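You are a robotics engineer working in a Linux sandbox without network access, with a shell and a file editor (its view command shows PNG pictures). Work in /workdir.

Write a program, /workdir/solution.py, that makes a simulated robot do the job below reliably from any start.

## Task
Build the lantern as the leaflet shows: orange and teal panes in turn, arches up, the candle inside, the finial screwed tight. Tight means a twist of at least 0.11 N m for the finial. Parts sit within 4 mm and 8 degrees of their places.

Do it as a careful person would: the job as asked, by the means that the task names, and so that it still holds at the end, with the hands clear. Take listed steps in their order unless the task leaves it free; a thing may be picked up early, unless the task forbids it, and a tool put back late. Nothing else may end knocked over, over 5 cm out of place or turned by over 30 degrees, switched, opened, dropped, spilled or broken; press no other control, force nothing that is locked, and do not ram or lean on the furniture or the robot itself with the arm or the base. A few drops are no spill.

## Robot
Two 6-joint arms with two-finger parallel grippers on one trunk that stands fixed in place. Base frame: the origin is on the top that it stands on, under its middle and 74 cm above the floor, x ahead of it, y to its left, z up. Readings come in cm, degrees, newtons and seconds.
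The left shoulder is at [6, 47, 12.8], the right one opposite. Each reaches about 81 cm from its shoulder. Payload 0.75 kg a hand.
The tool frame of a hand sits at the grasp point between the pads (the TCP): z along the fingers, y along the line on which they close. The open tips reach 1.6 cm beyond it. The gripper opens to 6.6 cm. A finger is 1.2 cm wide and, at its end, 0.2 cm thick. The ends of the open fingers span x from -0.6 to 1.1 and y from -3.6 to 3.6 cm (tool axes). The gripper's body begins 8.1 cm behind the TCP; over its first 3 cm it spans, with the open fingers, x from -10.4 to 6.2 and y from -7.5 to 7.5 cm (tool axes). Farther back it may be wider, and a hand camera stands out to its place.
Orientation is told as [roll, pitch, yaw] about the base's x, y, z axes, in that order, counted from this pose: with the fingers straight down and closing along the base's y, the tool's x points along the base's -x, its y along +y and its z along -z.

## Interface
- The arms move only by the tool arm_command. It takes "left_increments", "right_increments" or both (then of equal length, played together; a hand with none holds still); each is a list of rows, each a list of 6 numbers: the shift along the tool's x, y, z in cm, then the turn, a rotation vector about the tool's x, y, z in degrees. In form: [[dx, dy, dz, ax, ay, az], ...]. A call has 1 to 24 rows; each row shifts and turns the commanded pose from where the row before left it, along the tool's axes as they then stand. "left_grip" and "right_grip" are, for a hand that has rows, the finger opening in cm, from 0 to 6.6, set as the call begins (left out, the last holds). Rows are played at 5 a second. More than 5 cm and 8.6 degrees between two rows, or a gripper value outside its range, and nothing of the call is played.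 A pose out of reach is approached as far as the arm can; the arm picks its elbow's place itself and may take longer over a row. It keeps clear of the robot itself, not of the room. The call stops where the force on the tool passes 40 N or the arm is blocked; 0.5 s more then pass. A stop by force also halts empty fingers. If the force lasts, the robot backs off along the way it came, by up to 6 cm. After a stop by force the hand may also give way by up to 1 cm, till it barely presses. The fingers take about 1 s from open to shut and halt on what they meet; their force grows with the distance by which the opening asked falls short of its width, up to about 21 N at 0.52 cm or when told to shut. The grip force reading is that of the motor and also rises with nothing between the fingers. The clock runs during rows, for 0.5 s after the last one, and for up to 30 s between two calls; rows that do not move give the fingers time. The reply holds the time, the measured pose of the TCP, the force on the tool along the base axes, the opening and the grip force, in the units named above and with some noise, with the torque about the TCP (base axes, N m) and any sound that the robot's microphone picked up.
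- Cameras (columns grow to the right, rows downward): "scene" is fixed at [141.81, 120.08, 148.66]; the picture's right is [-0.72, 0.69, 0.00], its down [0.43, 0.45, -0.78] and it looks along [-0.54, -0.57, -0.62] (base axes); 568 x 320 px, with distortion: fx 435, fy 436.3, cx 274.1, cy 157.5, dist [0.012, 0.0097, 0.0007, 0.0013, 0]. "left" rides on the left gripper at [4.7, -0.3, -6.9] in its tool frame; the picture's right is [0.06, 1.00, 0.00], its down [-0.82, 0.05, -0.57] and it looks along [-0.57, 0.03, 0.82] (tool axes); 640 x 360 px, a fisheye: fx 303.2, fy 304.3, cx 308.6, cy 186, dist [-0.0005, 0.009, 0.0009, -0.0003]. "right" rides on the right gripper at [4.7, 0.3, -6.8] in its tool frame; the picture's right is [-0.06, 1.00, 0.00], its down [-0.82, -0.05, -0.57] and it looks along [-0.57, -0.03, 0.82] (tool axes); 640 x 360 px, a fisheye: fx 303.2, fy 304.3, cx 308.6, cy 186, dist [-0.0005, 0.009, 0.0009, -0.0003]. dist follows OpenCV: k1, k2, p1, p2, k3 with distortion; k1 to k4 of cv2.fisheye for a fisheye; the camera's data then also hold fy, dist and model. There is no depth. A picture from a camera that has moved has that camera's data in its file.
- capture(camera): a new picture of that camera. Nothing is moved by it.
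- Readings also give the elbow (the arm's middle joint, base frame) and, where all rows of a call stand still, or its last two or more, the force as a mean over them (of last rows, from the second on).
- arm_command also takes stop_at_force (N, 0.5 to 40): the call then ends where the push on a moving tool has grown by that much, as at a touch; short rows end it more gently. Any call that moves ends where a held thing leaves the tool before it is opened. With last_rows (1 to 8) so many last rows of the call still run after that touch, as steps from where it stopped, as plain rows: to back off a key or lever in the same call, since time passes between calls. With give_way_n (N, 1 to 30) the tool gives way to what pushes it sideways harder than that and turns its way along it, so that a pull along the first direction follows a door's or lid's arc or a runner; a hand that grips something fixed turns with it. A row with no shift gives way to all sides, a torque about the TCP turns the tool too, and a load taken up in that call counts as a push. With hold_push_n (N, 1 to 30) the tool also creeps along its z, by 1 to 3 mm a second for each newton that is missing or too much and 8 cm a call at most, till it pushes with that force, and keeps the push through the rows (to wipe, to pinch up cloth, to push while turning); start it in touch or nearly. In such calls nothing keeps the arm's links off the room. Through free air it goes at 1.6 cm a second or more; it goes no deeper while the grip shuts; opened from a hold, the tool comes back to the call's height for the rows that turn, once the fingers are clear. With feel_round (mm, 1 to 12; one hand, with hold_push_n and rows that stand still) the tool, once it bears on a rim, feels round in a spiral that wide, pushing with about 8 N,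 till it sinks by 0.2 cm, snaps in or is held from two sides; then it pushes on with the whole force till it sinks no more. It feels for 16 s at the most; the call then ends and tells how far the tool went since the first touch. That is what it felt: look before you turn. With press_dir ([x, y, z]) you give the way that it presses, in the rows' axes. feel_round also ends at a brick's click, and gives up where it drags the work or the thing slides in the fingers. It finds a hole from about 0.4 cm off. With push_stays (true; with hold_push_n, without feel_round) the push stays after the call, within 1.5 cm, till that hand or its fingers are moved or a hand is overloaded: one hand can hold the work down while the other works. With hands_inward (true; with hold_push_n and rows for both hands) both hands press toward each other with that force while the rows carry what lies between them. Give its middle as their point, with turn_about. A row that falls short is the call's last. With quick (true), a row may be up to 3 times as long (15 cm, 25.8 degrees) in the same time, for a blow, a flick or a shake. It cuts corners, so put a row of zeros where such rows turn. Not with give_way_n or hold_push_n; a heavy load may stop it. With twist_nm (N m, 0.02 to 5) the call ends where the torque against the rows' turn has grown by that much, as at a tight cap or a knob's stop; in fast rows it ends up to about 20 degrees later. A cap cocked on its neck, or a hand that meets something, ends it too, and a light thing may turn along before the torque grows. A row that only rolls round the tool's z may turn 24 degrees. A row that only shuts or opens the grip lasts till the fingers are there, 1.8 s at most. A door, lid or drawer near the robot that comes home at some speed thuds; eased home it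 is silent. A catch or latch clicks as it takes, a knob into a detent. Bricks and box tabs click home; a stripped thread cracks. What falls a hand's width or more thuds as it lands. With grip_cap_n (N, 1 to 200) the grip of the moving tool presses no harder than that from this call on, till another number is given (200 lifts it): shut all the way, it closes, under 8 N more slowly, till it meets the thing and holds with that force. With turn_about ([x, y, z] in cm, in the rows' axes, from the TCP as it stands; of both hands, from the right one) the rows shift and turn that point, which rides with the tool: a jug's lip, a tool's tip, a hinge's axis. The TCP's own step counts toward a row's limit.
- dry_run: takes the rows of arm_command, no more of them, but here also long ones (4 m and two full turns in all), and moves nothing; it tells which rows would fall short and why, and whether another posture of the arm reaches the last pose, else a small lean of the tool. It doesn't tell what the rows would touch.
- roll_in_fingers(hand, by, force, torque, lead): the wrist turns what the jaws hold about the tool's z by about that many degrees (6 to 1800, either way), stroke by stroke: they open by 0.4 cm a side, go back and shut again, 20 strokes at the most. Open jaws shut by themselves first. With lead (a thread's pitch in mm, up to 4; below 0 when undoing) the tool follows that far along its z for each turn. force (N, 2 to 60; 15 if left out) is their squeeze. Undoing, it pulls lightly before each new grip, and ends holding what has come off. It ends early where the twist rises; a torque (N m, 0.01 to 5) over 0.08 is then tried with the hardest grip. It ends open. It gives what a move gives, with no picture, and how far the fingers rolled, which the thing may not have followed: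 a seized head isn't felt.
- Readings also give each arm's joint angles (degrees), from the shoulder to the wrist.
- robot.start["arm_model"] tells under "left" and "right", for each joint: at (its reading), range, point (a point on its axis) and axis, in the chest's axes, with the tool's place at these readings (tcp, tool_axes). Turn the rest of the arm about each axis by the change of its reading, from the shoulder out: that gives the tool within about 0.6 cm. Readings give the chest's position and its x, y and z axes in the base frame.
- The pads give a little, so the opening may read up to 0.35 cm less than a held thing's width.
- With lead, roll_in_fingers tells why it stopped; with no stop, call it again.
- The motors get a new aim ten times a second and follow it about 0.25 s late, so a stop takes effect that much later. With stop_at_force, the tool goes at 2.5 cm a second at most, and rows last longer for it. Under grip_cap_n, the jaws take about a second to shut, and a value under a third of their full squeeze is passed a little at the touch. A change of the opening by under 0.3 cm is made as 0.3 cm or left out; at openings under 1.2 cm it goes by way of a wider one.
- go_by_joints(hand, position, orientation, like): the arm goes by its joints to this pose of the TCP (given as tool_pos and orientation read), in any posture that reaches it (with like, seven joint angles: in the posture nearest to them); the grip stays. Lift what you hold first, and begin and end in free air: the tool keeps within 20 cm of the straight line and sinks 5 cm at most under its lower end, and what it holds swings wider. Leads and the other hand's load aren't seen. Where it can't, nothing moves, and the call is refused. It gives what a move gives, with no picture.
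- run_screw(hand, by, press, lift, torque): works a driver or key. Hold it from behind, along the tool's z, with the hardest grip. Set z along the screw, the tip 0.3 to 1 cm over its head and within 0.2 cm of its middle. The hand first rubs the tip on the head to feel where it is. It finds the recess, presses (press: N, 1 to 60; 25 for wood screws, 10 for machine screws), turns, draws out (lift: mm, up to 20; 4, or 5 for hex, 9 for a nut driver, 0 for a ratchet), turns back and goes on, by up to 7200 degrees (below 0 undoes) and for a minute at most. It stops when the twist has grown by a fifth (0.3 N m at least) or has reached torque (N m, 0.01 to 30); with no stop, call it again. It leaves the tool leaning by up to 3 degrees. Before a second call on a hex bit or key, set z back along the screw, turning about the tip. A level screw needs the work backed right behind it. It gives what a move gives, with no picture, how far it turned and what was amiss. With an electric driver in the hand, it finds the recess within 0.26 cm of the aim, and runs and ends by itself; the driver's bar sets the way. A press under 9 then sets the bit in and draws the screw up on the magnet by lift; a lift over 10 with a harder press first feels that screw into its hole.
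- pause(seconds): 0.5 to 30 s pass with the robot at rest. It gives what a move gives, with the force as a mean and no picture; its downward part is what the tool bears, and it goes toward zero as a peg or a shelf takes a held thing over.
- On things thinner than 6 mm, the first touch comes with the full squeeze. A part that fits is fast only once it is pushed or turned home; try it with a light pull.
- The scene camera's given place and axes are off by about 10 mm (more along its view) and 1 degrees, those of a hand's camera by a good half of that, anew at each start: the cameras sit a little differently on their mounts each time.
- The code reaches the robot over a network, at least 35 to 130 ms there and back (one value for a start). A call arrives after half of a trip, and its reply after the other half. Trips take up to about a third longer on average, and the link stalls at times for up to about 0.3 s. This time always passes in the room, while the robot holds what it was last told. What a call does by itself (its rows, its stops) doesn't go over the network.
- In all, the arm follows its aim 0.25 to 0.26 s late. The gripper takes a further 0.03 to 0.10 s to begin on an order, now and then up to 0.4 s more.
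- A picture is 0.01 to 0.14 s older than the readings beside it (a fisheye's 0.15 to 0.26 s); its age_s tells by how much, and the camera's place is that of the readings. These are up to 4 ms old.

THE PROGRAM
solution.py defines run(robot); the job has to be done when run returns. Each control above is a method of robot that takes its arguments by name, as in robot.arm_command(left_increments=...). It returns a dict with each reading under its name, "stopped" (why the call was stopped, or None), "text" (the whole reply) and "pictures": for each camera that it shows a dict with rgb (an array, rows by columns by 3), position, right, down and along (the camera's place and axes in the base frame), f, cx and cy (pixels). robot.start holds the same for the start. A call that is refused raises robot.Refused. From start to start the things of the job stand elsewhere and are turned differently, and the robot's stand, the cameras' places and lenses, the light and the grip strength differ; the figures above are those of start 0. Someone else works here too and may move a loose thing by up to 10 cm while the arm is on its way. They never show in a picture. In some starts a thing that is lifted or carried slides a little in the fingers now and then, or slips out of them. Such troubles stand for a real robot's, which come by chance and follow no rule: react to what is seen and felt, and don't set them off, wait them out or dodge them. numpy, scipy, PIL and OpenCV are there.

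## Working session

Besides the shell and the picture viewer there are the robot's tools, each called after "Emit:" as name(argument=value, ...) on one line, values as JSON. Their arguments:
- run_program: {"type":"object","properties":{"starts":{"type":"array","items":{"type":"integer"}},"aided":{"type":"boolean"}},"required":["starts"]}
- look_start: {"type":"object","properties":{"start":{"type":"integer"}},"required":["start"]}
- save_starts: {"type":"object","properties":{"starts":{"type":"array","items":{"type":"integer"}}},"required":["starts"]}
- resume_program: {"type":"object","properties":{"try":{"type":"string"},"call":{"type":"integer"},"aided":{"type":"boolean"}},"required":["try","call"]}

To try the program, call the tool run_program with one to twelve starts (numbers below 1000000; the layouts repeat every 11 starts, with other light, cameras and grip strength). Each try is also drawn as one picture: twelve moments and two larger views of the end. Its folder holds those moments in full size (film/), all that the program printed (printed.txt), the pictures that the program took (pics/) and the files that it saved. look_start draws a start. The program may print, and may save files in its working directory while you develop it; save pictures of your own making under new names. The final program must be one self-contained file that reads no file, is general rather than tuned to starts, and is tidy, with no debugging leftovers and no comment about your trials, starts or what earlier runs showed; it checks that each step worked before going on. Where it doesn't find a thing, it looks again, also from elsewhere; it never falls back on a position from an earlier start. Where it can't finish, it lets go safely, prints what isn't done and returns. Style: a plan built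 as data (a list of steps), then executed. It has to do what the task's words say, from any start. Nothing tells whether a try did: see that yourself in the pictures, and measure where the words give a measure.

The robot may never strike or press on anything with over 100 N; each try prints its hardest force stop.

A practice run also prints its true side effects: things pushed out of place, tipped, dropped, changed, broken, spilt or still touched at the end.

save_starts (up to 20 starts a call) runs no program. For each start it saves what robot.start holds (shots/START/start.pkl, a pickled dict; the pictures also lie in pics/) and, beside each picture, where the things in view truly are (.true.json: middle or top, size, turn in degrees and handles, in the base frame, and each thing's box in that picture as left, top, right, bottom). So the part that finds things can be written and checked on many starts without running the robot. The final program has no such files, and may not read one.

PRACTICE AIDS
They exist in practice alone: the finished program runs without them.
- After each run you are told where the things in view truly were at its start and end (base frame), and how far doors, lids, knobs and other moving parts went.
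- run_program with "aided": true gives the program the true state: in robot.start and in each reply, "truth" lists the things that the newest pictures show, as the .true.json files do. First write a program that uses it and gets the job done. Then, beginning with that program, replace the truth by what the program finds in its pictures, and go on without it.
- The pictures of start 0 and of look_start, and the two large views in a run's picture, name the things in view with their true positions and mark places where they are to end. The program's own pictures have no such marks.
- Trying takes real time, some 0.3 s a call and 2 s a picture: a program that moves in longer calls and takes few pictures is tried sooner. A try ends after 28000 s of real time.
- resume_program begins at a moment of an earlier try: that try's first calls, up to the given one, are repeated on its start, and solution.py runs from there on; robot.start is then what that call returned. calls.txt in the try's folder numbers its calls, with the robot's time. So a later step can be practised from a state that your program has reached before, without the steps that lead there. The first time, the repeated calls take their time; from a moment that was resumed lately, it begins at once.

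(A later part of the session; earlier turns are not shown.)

Emit:
run_program(starts=[240,241,245,247,249,250], aided=true)

```text
start 240: the program ran to its end; ended at 1183 s after 643 calls; force stops 0; side effects: none; picture: runs/039_start240/film.png
truly, at the start (base frame, cm): lantern base middle [15.0, -5.7, 1.3], turned 92.0 degrees; lantern post middle [25.4, -36.9, 7.1], turned -149.0 degrees; orange pane middle [22.1, 10.9, 5.9], turned 161.0 degrees; lantern post middle [22.8, -32.6, 7.1], turned -149.0 degrees; orange pane middle [23.3, 14.3, 5.9], turned 161.0 degrees; lantern post middle [20.3, -28.3, 7.1], turned -149.0 degrees; orange pane middle [24.5, 17.7, 5.9], turned 161.0 degrees; lantern post middle [21.1, -39.5, 7.1], turned -149.0 degrees; teal pane middle [25.6, 21.1, 5.9], turned 161.0 degrees; lantern post middle [18.5, -35.2, 7.1], turned -149.0 degrees; teal pane middle [26.8, 24.5, 5.9], turned 161.0 degrees; lantern post middle [16.0, -30.9, 7.1], turned -149.0 degrees; teal pane middle [28.0, 27.9, 5.9], turned 161.0 degrees; battery candle middle [7.4, -24.5, 3.9], turned 98.0 degrees; lantern roof middle [7.7, 15.3, 4.1], turned 94.0 degrees; finial middle [2.2, -33.6, 1.9], turned 126.0 degrees
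truly, at the end (base frame, cm): lantern base middle [16.7, 1.0, 1.3], turned 94.0 degrees; orange pane middle [19.3, 5.9, 8.0], turned 154.0 degrees; lantern post middle [22.1, 4.6, 7.3], turned -86.0 degrees; lantern post middle [16.3, 7.4, 7.3], turned -27.0 degrees; orange pane middle [19.8, -3.7, 8.0], turned 33.0 degrees; lantern post middle [17.1, -5.4, 7.3], turned -87.0 degrees; lantern post middle [11.4, -2.6, 7.3], turned -26.0 degrees; teal pane middle [14.2, -4.0, 8.0], turned 153.0 degrees; lantern post middle [22.5, -1.9, 7.3], turned -146.0 degrees; teal pane middle [22.3, 1.3, 8.0], turned 93.0 degrees; lantern roof middle [16.8, 1.0, 16.7], turned 89.0 degrees; finial middle [16.8, 1.0, 21.8], turned -110.0 degrees; post block middle [20.7, -33.9, 1.2], turned 121.0 degrees; pane rack middle [25.1, 19.5, 1.1], turned 71.0 degrees
DONE []

start 241: the program ran to its end; ended at 1221 s after 686 calls; force stops 1, the hardest at 40 N; side effects: none; picture: runs/039_start241/film.png
truly, at the start (base frame, cm): lantern base middle [19.6, -4.1, 1.3], turned 72.0 degrees; lantern post middle [23.3, -34.6, 7.1], turned 143.0 degrees; orange pane middle [23.6, 11.8, 5.9], turned 167.0 degrees; lantern post middle [26.3, -30.6, 7.1], turned 143.0 degrees; orange pane middle [24.4, 15.3, 5.9], turned 167.0 degrees; lantern post middle [29.3, -26.6, 7.1], turned 143.0 degrees; orange pane middle [25.2, 18.8, 5.9], turned 167.0 degrees; lantern post middle [19.3, -31.6, 7.1], turned 143.0 degrees; teal pane middle [26.0, 22.3, 5.9], turned 167.0 degrees; lantern post middle [22.3, -27.6, 7.1], turned 143.0 degrees; teal pane middle [26.9, 25.8, 5.9], turned 167.0 degrees; lantern post middle [25.3, -23.6, 7.1], turned 143.0 degrees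; teal pane middle [27.7, 29.3, 5.9], turned 167.0 degrees; battery candle middle [4.7, -21.3, 3.9], turned 83.0 degrees; lantern roof middle [3.0, 21.2, 4.1], turned 87.0 degrees; finial middle [12.9, -33.4, 1.9], turned 98.0 degrees
truly, at the end (base frame, cm): lantern base middle [18.2, 1.3, 1.3], turned 53.0 degrees; lantern post middle [20.7, -4.7, 7.3], turned 173.0 degrees; orange pane middle [23.3, 3.4, 8.0], turned -68.0 degrees; lantern post middle [24.6, 0.5, 7.3], turned -127.0 degrees; lantern post middle [22.1, 6.5, 7.3], turned 53.0 degrees; orange pane middle [17.5, -4.3, 8.0], turned -8.0 degrees; lantern post middle [14.3, -3.8, 7.3], turned -127.0 degrees; teal pane middle [18.9, 6.8, 8.0], turned 173.0 degrees; lantern post middle [15.7, 7.2, 7.3], turned 113.0 degrees; teal pane middle [22.6, -2.1, 8.0], turned 52.0 degrees; lantern roof middle [18.2, 1.4, 16.7], turned 109.0 degrees; finial middle [18.3, 1.4, 21.8], turned -19.0 degrees; post block middle [24.3, -29.1, 1.2], turned 53.0 degrees; pane rack middle [25.6, 20.5, 1.1], turned 77.0 degrees
DONE ['555  STOPPED stopped in row 3 (right hand): the force on the tool passed its limit at 40 N (the readings are from after the stop); the commanded pose is now the measured one']

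start 245: the program ran to its end; ended at 1249 s after 664 calls; force stops 0; side effects: none; picture: runs/039_start245/film.png
truly, at the start (base frame, cm): lantern base middle [15.0, 4.0, 1.3], turned -89.0 degrees; lantern post middle [3.9, 28.4, 7.1], turned 17.0 degrees; orange pane middle [4.3, -9.8, 5.9], turned -14.0 degrees; lantern post middle [5.4, 23.6, 7.1], turned 17.0 degrees; orange pane middle [3.4, -13.3, 5.9], turned -14.0 degrees; lantern post middle [6.8, 18.9, 7.1], turned 17.0 degrees; orange pane middle [2.6, -16.8, 5.9], turned -14.0 degrees; lantern post middle [8.7, 29.9, 7.1], turned 17.0 degrees; teal pane middle [1.7, -20.2, 5.9], turned -14.0 degrees; lantern post middle [10.1, 25.1, 7.1], turned 17.0 degrees; teal pane middle [0.8, -23.7, 5.9], turned -14.0 degrees; lantern post middle [11.6, 20.3, 7.1], turned 17.0 degrees; teal pane middle [-0.1, -27.2, 5.9], turned -14.0 degrees; battery candle middle [26.6, 23.1, 3.9], turned -78.0 degrees; lantern roof middle [30.1, -23.0, 4.1], turned -69.0 degrees; finial middle [33.1, 26.1, 1.9], turned -107.0 degrees
truly, at the end (base frame, cm): lantern base middle [16.3, -1.0, 1.3], turned -104.0 degrees; lantern post middle [11.8, 3.5, 7.3], turned 16.0 degrees; lantern post middle [10.2, -2.7, 7.3], turned 76.0 degrees; orange pane middle [11.0, 0.5, 8.0], turned -105.0 degrees; lantern post middle [14.7, -7.2, 7.3], turned 136.0 degrees; orange pane middle [17.7, -6.3, 8.0], turned -165.0 degrees; lantern post middle [18.0, 5.2, 7.3], turned 76.0 degrees; teal pane middle [14.9, 4.4, 8.0], turned 15.0 degrees; lantern post middle [22.5, 0.7, 7.3], turned 15.0 degrees; teal pane middle [12.4, -4.9, 8.0], turned 135.0 degrees; lantern post middle [20.9, -5.5, 7.3],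 turned -45.0 degrees; teal pane middle [21.7, -2.4, 8.0], turned 75.0 degrees; lantern roof middle [16.3, -1.0, 16.7], turned -50.0 degrees; finial middle [16.4, -1.0, 21.8], turned 4.0 degrees; post block middle [7.8, 24.4, 1.2], turned -73.0 degrees; lantern leaflet middle [50.0, 13.0, 13.3], turned -87.0 degrees
DONE []

start 247: the program ran to its end; ended at 1280 s after 685 calls; force stops 0; side effects: none; picture: runs/039_start247/film.png
truly, at the start (base frame, cm): lantern base middle [17.7, 3.1, 1.3], turned -123.0 degrees; lantern post middle [2.1, 32.4, 7.1], turned -6.0 degrees; orange pane middle [4.8, -15.0, 5.9], turned -12.0 degrees; lantern post middle [1.6, 27.4, 7.1], turned -6.0 degrees; orange pane middle [4.1, -18.6, 5.9], turned -12.0 degrees; lantern post middle [1.1, 22.4, 7.1], turned -6.0 degrees; orange pane middle [3.3, -22.1, 5.9], turned -12.0 degrees; lantern post middle [7.1, 31.9, 7.1], turned -6.0 degrees; teal pane middle [2.6, -25.6, 5.9], turned -12.0 degrees; lantern post middle [6.6, 26.9, 7.1], turned -6.0 degrees; teal pane middle [1.8, -29.1, 5.9], turned -12.0 degrees; lantern post middle [6.1, 21.9, 7.1], turned -6.0 degrees; teal pane middle [1.1, -32.6, 5.9], turned -12.0 degrees; battery candle middle [30.8, 23.3, 3.9], turned -96.0 degrees; lantern roof middle [23.0, -20.0, 4.1], turned -82.0 degrees; finial middle [13.6, 33.4, 1.9], turned -66.0 degrees
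truly, at the end (base frame, cm): lantern base middle [17.1, -1.4, 1.3], turned -111.0 degrees; lantern post middle [13.1, 3.6, 7.3], turned 9.0 degrees; lantern post middle [10.7, -2.4, 7.3], turned 69.0 degrees; orange pane middle [12.7, -4.9, 8.0], turned -50.0 degrees; lantern post middle [14.8, -7.4, 7.3], turned 8.0 degrees; orange pane middle [22.3, -3.5, 8.0], turned -110.0 degrees; teal pane middle [11.9, 0.6, 8.0], turned -112.0 degrees; lantern post middle [23.4, -0.4, 7.3], turned -111.0 degrees; teal pane middle [18.0, -7.0, 8.0], turned -173.0 degrees; lantern post middle [21.2, -6.5, 7.3], turned -172.0 degrees; lantern roof middle [16.9, -1.7, 16.7], turned -52.0 degrees; finial middle [16.9, -1.7, 21.8], turned 50.0 degrees; post block middle [4.2, 27.2, 1.2], turned -96.0 degrees; pane rack middle [3.0, -23.8, 1.1], turned -102.0 degrees; lantern leaflet middle [49.0, -0.8, 13.3], turned -96.0 degrees
DONE []

start 249: the program ran to its end; ended at 1242 s after 708 calls; force stops 0; side effects: none; picture: runs/039_start249/film.png
truly, at the start (base frame, cm): lantern base middle [18.4, 3.3, 1.3], turned 116.0 degrees; lantern post middle [24.1, -27.8, 7.1], turned 151.0 degrees; orange pane middle [27.8, 20.4, 5.9], turned 166.0 degrees; lantern post middle [26.5, -23.4, 7.1], turned 151.0 degrees; orange pane middle [28.6, 23.9, 5.9], turned 166.0 degrees; lantern post middle [28.9, -19.0, 7.1], turned 151.0 degrees; orange pane middle [29.5, 27.4, 5.9], turned 166.0 degrees; lantern post middle [19.7, -25.4, 7.1], turned 151.0 degrees; teal pane middle [30.3, 30.9, 5.9], turned 166.0 degrees; lantern post middle [22.1, -21.0, 7.1], turned 151.0 degrees; teal pane middle [31.2, 34.4, 5.9], turned 166.0 degrees; lantern post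 middle [24.5, -16.6, 7.1], turned 151.0 degrees; teal pane middle [32.0, 37.9, 5.9], turned 166.0 degrees; battery candle middle [-2.1, -8.1, 3.9], turned 99.0 degrees; lantern roof middle [5.9, 26.2, 4.1], turned 92.0 degrees; post block middle [24.3, -22.2, 1.2], turned 61.0 degrees
truly, at the end (base frame, cm): lantern base middle [18.3, 1.9, 1.3], turned 112.0 degrees; lantern post middle [20.7, -4.0, 7.3], turned 172.0 degrees; orange pane middle [23.4, 3.9, 8.0], turned 112.0 degrees; lantern post middle [24.6, 1.0, 7.3], turned -128.0 degrees; lantern post middle [22.2, 7.0, 7.3], turned 52.0 degrees; orange pane middle [17.4, -3.5, 8.0], turned -8.0 degrees; lantern post middle [14.3, -3.1, 7.3], turned -128.0 degrees; teal pane middle [19.1, 7.4, 8.0], turned 172.0 degrees; teal pane middle [22.6, -1.5, 8.0], turned 52.0 degrees; lantern roof middle [18.3, 1.9, 16.7], turned 106.0 degrees; finial middle [18.2, 1.9, 21.8], turned -162.0 degrees; pane rack middle [29.9, 29.1, 1.1], turned 76.0 degrees; post block middle [24.2, -22.3, 1.2], turned 61.0 degrees
DONE []

start 250: the program ran to its end; ended at 1178 s after 643 calls; force stops 0; side effects: none; picture: runs/039_start250/film.png
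truly, at the start (base frame, cm): lantern base middle [18.8, -1.0, 1.3], turned 94.0 degrees; lantern post middle [21.2, -29.3, 7.1], turned 154.0 degrees; orange pane middle [29.2, 12.9, 5.9], turned -165.0 degrees; lantern post middle [23.4, -24.8, 7.1], turned 154.0 degrees; orange pane middle [28.3, 16.4, 5.9], turned -165.0 degrees; lantern post middle [25.6, -20.3, 7.1], turned 154.0 degrees; orange pane middle [27.3, 19.8, 5.9], turned -165.0 degrees; lantern post middle [16.7, -27.2, 7.1], turned 154.0 degrees; teal pane middle [26.4, 23.3, 5.9], turned -165.0 degrees; lantern post middle [18.9, -22.7, 7.1], turned 154.0 degrees; teal pane middle [25.5, 26.8, 5.9], turned -165.0 degrees; lantern post middle [21.1, -18.2, 7.1], turned 154.0 degrees; teal pane middle [24.6, 30.3, 5.9], turned -165.0 degrees; battery candle middle [0.9, -17.0, 3.9], turned 58.0 degrees; lantern roof middle [8.7, 24.2, 4.1], turned 74.0 degrees; finial middle [5.9, -34.1, 1.9], turned 110.0 degrees
truly, at the end (base frame, cm): lantern base middle [16.4, 1.5, 1.3], turned 99.0 degrees; lantern post middle [11.4, -2.5, 7.3], turned -141.0 degrees; orange pane middle [18.4, 6.7, 8.0], turned 159.0 degrees; lantern post middle [15.3, 7.8, 7.3], turned -22.0 degrees; orange pane middle [19.8, -2.8, 8.0], turned -141.0 degrees; lantern post middle [17.4, -4.9, 7.3], turned 159.0 degrees; lantern post middle [22.4, -0.8, 7.3], turned -141.0 degrees; teal pane middle [14.3, -3.7, 8.0], turned -21.0 degrees; lantern post middle [21.3, 5.5, 7.3], turned 159.0 degrees; teal pane middle [21.8, 2.3, 8.0], turned 99.0 degrees; lantern roof middle [16.4, 1.5, 16.7], turned 94.0 degrees; finial middle [16.4, 1.5, 21.8], turned -104.0 degrees; post block middle [21.1, -23.8, 1.2], turned 64.0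 degrees; pane rack middle [26.8, 21.8, 1.1], turned 104.0 degrees
DONE []
```

```bash
cd /workdir && wc -l src/*.py && ls dev runs | head -100
```

```text
    5 src/a_dev.py
  109 src/a_geom.py
  249 src/b_arm.py
  120 src/c_shape.py
   73 src/d_parts.py
  151 src/e_view.py
   61 src/f_calib.py
   97 src/g_things.py
  120 src/g_tz_find.py
  508 src/h_builder.py
  263 src/i_steps.py
 1756 total
dev:
build.sh
e1.py
e10.py
e11.py
e12.py
e13.py
e14.py
e15.py
e16.py
e17.py
e18.py
e19.py
e2.py
e20.py
e21.py
e22.py
e3.py
e4.py
e5.py
e6.py
e7.py
e8.py
e9.py
ed.py
fitbase.py
fitfinger.py
inject.py
kin_test.py
lib0.py
log.py
main.py
mont.py
moved.py
off.py
plot.py
sfit.py
sim.py
stats.py
t_find.py
t_tint.py
vis0.py

runs:
002_start1
003_start4
004_start4
005_start4
006_start4
007_start4
008_start4
009_start4
010_start4
011_start4
012_start4
013_start4
014_start4
015_start0
015_start10
015_start2
015_start3
015_start5
015_start6
015_start9
016_start4
017_start4
018_start4
019_start4
020_start4
021_start4
022_start4
023_start4
024_start4
025_start4
026_start4
027_start4
028_start110
028_start111
028_start112
028_start113
028_start114
028_start115
028_start116
028_start117
028_start118
028_start119
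028_start120
029_start202
029_start209
030_start202
030_start209
031_start202
031_start209
031_start214
031_start216
032_start214
033_start214
034_start220
034_start221
034_start222
```

```bash
cd /workdir && cat src/a_geom.py src/a_dev.py src/b_arm.py
```

```text
import heapq
import re
from contextlib import suppress
from dataclasses import dataclass, replace

import cv2
import numpy as np
from scipy.optimize import least_squares
from scipy.spatial import ConvexHull
from scipy.spatial.transform import Rotation

# ----------------------------------------------------------------------------
# Poses: 4 x 4 matrices, centimetres and degrees
# ----------------------------------------------------------------------------


class Trouble(Exception):
    """A step did not work."""


class Blocked(Trouble):
    """An arm has met something on its way."""


class Dropped(Trouble):
    """A part has left the fingers and is not where it belongs."""

    def __init__(self, load):
        super().__init__("the %s has left the hand and is not in its place" % load.kind.name)
        self.load = load


def turn(axis, degrees):
    c, s = np.cos(np.radians(degrees)), np.sin(np.radians(degrees))
    i, j = (axis + 1) % 3, (axis + 2) % 3
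    T = np.eye(4)
    T[i, i], T[i, j], T[j, i], T[j, j] = c, -s, s, c
    return T


def shift(x=0.0, y=0.0, z=0.0):
    T = np.eye(4)
    T[:3, 3] = x, y, z
    return T


def upright(x, y, z=0.0, yaw=0.0):
    return shift(x, y, z) @ turn(2, yaw)


DOWN = turn(1, 180)


def hand_pose(x, y, z, yaw=0.0, pitch=0.0):
    """Fingers down; at yaw 0 the hand's camera looks towards +x."""
    return upright(x, y, z, yaw) @ turn(1, pitch) @ DOWN


def from_vector(v):
    T = shift(*v[:3])
    T[:3, :3] = Rotation.from_rotvec(v[3:], degrees=True).as_matrix()
    return T


def to_vector(T):
    return np.r_[T[:3, 3], Rotation.from_matrix(T[:3, :3]).as_rotvec(degrees=True)]


def inverse(T):
    out = np.eye(4)
    out[:3, :3] = T[:3, :3].T
    out[:3, 3] = -T[:3, :3].T @ T[:3, 3]
    return out


def apply(T, points):
    return np.asarray(points, float) @ T[:3, :3].T + T[:3, 3]


def yaw_of(T):
    return np.degrees(np.arctan2(T[1, 0] - T[0, 1], T[0, 0] + T[1, 1]))


def tilt_of(T):
    return np.degrees(np.arccos(np.clip(T[2, 2], -1, 1)))


def wrap(angle, period=360.0):
    return (angle + period / 2) % period - period / 2


def polar(radius, degrees, z=0.0):
    a = np.radians(degrees)
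    return np.stack(np.broadcast_arrays(radius * np.cos(a), radius * np.sin(a), z), -1)


def unit(v):
    return v / (np.linalg.norm(v, axis=-1, keepdims=True) + 1e-12)


def grid(*axes):
    return np.stack(np.meshgrid(*axes, indexing="ij"), -1).reshape(-1, len(axes))


def span(half, step):
    n = int(round(half / step))
    return np.arange(-n, n + 1) * step


note_why = []
NOTES = []
def note(*words): NOTES.append(' '.join(str(w) for w in words))
def vnote(*words): pass
def vdebug(*a): pass
# ----------------------------------------------------------------------------
# The arms
# ----------------------------------------------------------------------------

UPPER_ARM, FOREARM, WRIST, REACH = (5.96, 30.0), 30.0, 19.97, 59.8
FINGERTIP = shift(0.25, 0.0, 1.6)          # the middle of the fingertips in the tool frame
JOINT_PLAY = np.array([0.12, 0.6, 0.4, 0.2, 0.25, 0.15])   # lag of each joint behind its aim
JOINT_LOW = np.array([-170, -100, 14, -170, -100, -171])
JOINT_HIGH = np.array([170, 68, 174, 170, 123, 171])
LEAST_ROOM, MOST_ROOM = 10.0, 23.0         # for the upper arm to lean out sideways


class Arm:
    """One arm. Poses are those of the fingertips, corrected by the calibration."""

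    def __init__(self, robot, side):
        self.robot, self.side = robot, side
        self.sign = 1 if side == "right" else -1
        chest = np.array(robot.start["chest position"])
        self.shoulder = chest + robot.start["arm_model"][side]["point"][1]
        self.room = LEAST_ROOM
        self.load = None                   # the part in the hand
        self.watching = None               # while it watches the other hand: the lantern's pose as it sees it
        self.errors = np.zeros(15)         # joint offsets, sag, turn of the camera's mount
        self.take(robot.start)
        self.aim = self.q.copy()
        picture = robot.start["pictures"][side]
        eye = shift(*picture["position"])
        eye[:3, :3] = Rotation.from_matrix(np.c_[picture["right"], picture["down"], picture["along"]]).as_matrix()
        self.eye = inverse(self.pose) @ eye   # the camera, seen from the fingertips

    def forward(self, q):
        s = self.sign
        return (shift(*self.shoulder) @ turn(2, s * q[0]) @ turn(1, q[1])
                @ shift(UPPER_ARM[0], 0, UPPER_ARM[1]) @ turn(1, q[2]) @ shift(z=FOREARM)
                @ turn(2, s * q[3]) @ turn(1, q[4]) @ turn(2, s * q[5]) @ shift(z=WRIST))

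    def backward(self, T):
        """Joint angles for a tool pose as the motors read it; None if out of reach."""
        w = T[:3, 3] - WRIST * T[:3, 2] - self.shoulder
        a, b, d = np.hypot(*UPPER_ARM), FOREARM, np.linalg.norm(w)
        if not 8 < d < a + b:
            return None
        bend = np.degrees(np.arctan2(*UPPER_ARM))
        waist = np.degrees(np.arctan2(w[1], w[0]))
        elbow = np.degrees(np.arccos((d * d - a * a - b * b) / (2 * a * b))) + bend
        lift = np.degrees(np.arctan2(np.hypot(w[0], w[1]), w[2])
                          - np.arccos((d * d + a * a - b * b) / (2 * a * d))) - bend
        M = (turn(2, waist) @ turn(1, lift + elbow))[:3, :3].T @ T[:3, :3]
        roll, pitch, spin = np.degrees([np.arctan2(M[1, 2], M[0, 2]), np.arccos(np.clip(M[2, 2], -1, 1)),
                                        np.arctan2(M[2, 1], -M[2, 0])])
        s = self.sign
        return np.array([s * waist, lift, elbow, s * roll, pitch, s * spin])

    def true_joints(self, q, errors):
        upper, fore, hand = np.sin(np.radians([q[1] + 11, q[1] + q[2], q[1] + q[2] + q[4]]))
        sag = errors[6:9] * [(upper + fore) / 2, fore, hand]
        return q + errors[:6] + [0, sag[0], sag[1], 0, sag[2], 0]

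    def pose_at(self, q, errors=None):
        e = self.errors if errors is None else errors
        return self.forward(self.true_joints(q, e)) @ FINGERTIP @ from_vector(e[9:])

    def joints_for(self, T):
        """Joint readings that put the fingertips at T; None if out of reach."""
        true = self.backward(T @ inverse(FINGERTIP @ from_vector(self.errors[9:])))
        if true is None:
            return None
        q = true
        for _ in range(2):
            q = q + true - self.true_joints(q, self.errors)
        return q if np.all(q > JOINT_LOW) and np.all(q < JOINT_HIGH) and self.lean(q) < self.room else None

    @staticmethod
    def lean(q):
        """How far the top of the upper arm stands out sideways behind the shoulder."""
        waist, lift = np.radians(q[:2])
        return -UPPER_ARM[1] * np.sin(lift) * np.sin(waist) + 3.5 * abs(np.cos(waist))

    @property
    def pose(self):
        return self.pose_at(self.q)

    def take(self, reply):
        """Take in the readings of a reply."""
        T = shift(*reply[self.side + "_tool_pos"])
        T[:3, :3] = Rotation.from_euler("xyz", reply[self.side + "_orientation"], degrees=True).as_matrix()
        told = np.delete(reply[self.side + "_joint angles"], 2)
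        finer = self.backward(T @ DOWN)
        self.q = told if finer is None else told + np.clip(wrap(finer - told), -0.06, 0.06)
        self.width = reply[self.side + "_gripper_width"]
        self.reply = reply

    def row(self, start, end):
        return to_vector(inverse(self.forward(start)) @ self.forward(end)).tolist()

    def play(self, aims, grip=None, **options):
        """Send joint aims as rows, cut to the length that a row may have."""
        rows, last = [], self.aim
        for aim in aims:
            step = self.row(last, aim)
            n = int(max(np.linalg.norm(step[:3]) / 4.5, np.linalg.norm(step[3:]) / 7.8)) + 1
            for q in np.linspace(last, aim, n + 1)[1:]:
                rows.append((self.row(last, q), q))
                last = q
        if grip is not None:
            options[self.side + "_grip"] = float(grip)
        for k in range(0, len(rows), 24):
            part = rows[k:k + 24]
            self.take(self.robot.arm_command(**{self.side + "_increments": [r for r, _ in part]}, **options))
            self.aim = part[-1][1]
            stopped = self.reply["stopped"] or np.abs(self.aim - self.q).max() > 12
            if stopped:
                self.aim = self.q.copy()
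            if self.load and self.width < self.load.kind.width / 3:
                load, self.load = self.load, None
                raise Dropped(load)
            if stopped:
                return False
        return True

    def need(self, T):
        q = self.joints_for(T)
        if q is None:
            raise Trouble("a place is out of the %s arm's reach" % self.side)
        return q

    def follow(self, path, learn=0.0, still=0, **options):
        """Follow a path of joint angles, leading each joint by its lag.

        With learn, that share of the error at the end corrects the aim (in free air only).
        """
        aims, last, lead = [], self.q, np.zeros(6)
        for q in path:
            lead = np.clip(lead + q - last, -JOINT_PLAY, JOINT_PLAY)
            aims.append(q + lead)
            last = q
        done = self.play(aims + aims[-1:] * still, **options)
        if done and learn:
            miss = last - self.q
            small = np.clip(miss, -JOINT_PLAY - 0.3, JOINT_PLAY + 0.3)
            self.aim = self.aim - learn * small - 0.9 * (miss - small)
        return done

    def line(self, T, start=None, pace=3.0, height=None):
        """Joint angles along the straight line to T; with a height, along an arc as near that height as can be."""
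        A = self.pose if start is None else start
        first, last = self.q if start is None else self.need(A), self.need(T)
        way = T[:3, 3] - A[:3, 3]

        def joints_at(share):
            between = first + share * (last - first)
            P, point = self.pose_at(between), A[:3, 3] + share * way
            if height is None:
                P[:3, 3] = point
            else:
                P = self.raised(clear_of_mast(P), max(height, point[2]))
            q = self.joints_for(P)
            return between if q is None else q

        def up_to(a, qa, b, qb):
            if b - a < 0.02 or np.linalg.norm((self.forward(qa) - self.forward(qb))[:3, 3]) < 1.7 * pace:
                return [qb]
            middle = joints_at((a + b) / 2)
            return up_to(a, qa, (a + b) / 2, middle) + up_to((a + b) / 2, middle, b, qb)

        n = int(max(np.linalg.norm(way) / pace, np.abs(last - first)[[0, 3, 4, 5]].max() / (2.2 * pace))) + 1
        shares = (1 - np.cos(np.linspace(0, np.pi, n + 1 + (n > 1)))) / 2
        joints = [first, *map(joints_at, shares[1:-1]), last]
        return [q for stretch in zip(shares, joints, shares[1:], joints[1:]) for q in up_to(*stretch)]

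    def raised(self, T, height):
        """The pose T at that height, or as high as the arm gets there."""
        wrist = apply(T, [0, 0, -WRIST - FINGERTIP[2, 3]]) - self.shoulder
        top = min(height - T[2, 3], np.sqrt(max(REACH ** 2 - wrist[0] ** 2 - wrist[1] ** 2, 0)) - wrist[2])
        for rise in np.arange(top, min(top, 0) - 0.1, -0.5):
            if self.joints_for(shift(z=rise) @ T) is not None:
                return shift(z=rise) @ T
        return T

    def move(self, T, pace=3.0, learn=0.3, **options):
        return self.follow(self.line(T, pace=pace), learn, **options)

    def ascent(self, T, height):
        """The poses from T up to a height; at the end of its reach the arm has to draw in to get there."""
        top = max(T, self.raised(T, height), key=lambda P: P[2, 3])
        inward = (self.shoulder - top[:3, 3]) * [1, 1, 0]
        if top[2, 3] > height - 0.5 or np.linalg.norm(inward) < 40:
            return [T, top]
        inner = self.raised(clear_of_mast(shift(*7 * unit(inward)) @ top), height)
        return [T, top] + [inner] * (self.joints_for(inner) is not None)

    def route(self, T, height, start=None):
        """Straight up to a height, across, and straight down to T."""
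        out, back = self.ascent(self.pose if start is None else start, height), self.ascent(T, height)[::-1]
        if len(out) == len(back) == 3 and np.linalg.norm((T - out[0])[:3, 3]) < 7:
            out, back = out[:2], back[1:]
        stops, path = out + back, []
        for k in range(1, len(stops)):
            if np.abs(stops[k] - stops[k - 1]).max() > 0.05 or k == len(stops) - 1:
                path += self.line(stops[k], stops[k - 1] if path else start, height=height if k == len(out) else None)
        return path

    def travel(self, T, height, **options):
        if not self.follow(self.route(T, height), 0.3, **options):
            raise Blocked("the %s arm was stopped on its way" % self.side)

    def gets_to(self, T, height):
        """Ask the robot whether its own body is in the way of a pose."""
        route = self.route(T, height)
        aims = [self.aim] + route[::-(len(route) // 20 + 1)][::-1]
        rows = [self.row(a, b) for a, b in zip(aims, aims[1:])]
        short = re.search(r"short: row([^(]*)", self.robot.dry_run(**{self.side + "_increments": rows})["text"])
        return not short or str(len(rows)) not in re.findall(r"\d+", short.group(1))

    def settle(self, T, point=(0, 0, 0), across=0.06, along=0.2, tries=8):
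        """Move till a point that rides with the hand is where pose T has it."""
        for _ in range(tries):
            self.move(T)
            miss = apply(self.pose, point) - apply(T, point)
            if np.hypot(*miss[:2]) < across and abs(miss[2]) < along:
                break
        return miss

    def spin(self, angle, pace=7.5, **options):
        """Turn the last joint alone to an angle."""
        goal = self.sign * angle
        steps = np.linspace(self.aim[5], goal, int(abs(goal - self.aim[5]) / pace) + 2)[1:]
        return self.play([np.r_[self.aim[:5], a] for a in steps], **options)

    @property
    def angle(self):
        """The aim of the last joint, counted clockwise as seen from the wrist."""
        return self.sign * self.aim[5]

    @property
    def twist(self):
        """The torque that opposes a clockwise turn of a hand that points down."""
        return self.reply[self.side + "_torque"][2]

    def relax(self):
        """Stop pushing: aim at where the arm stands."""
        self.play([self.q])

    def grip(self, width, **options):
        self.play([self.aim], grip=width, **options)
        return self.width
```

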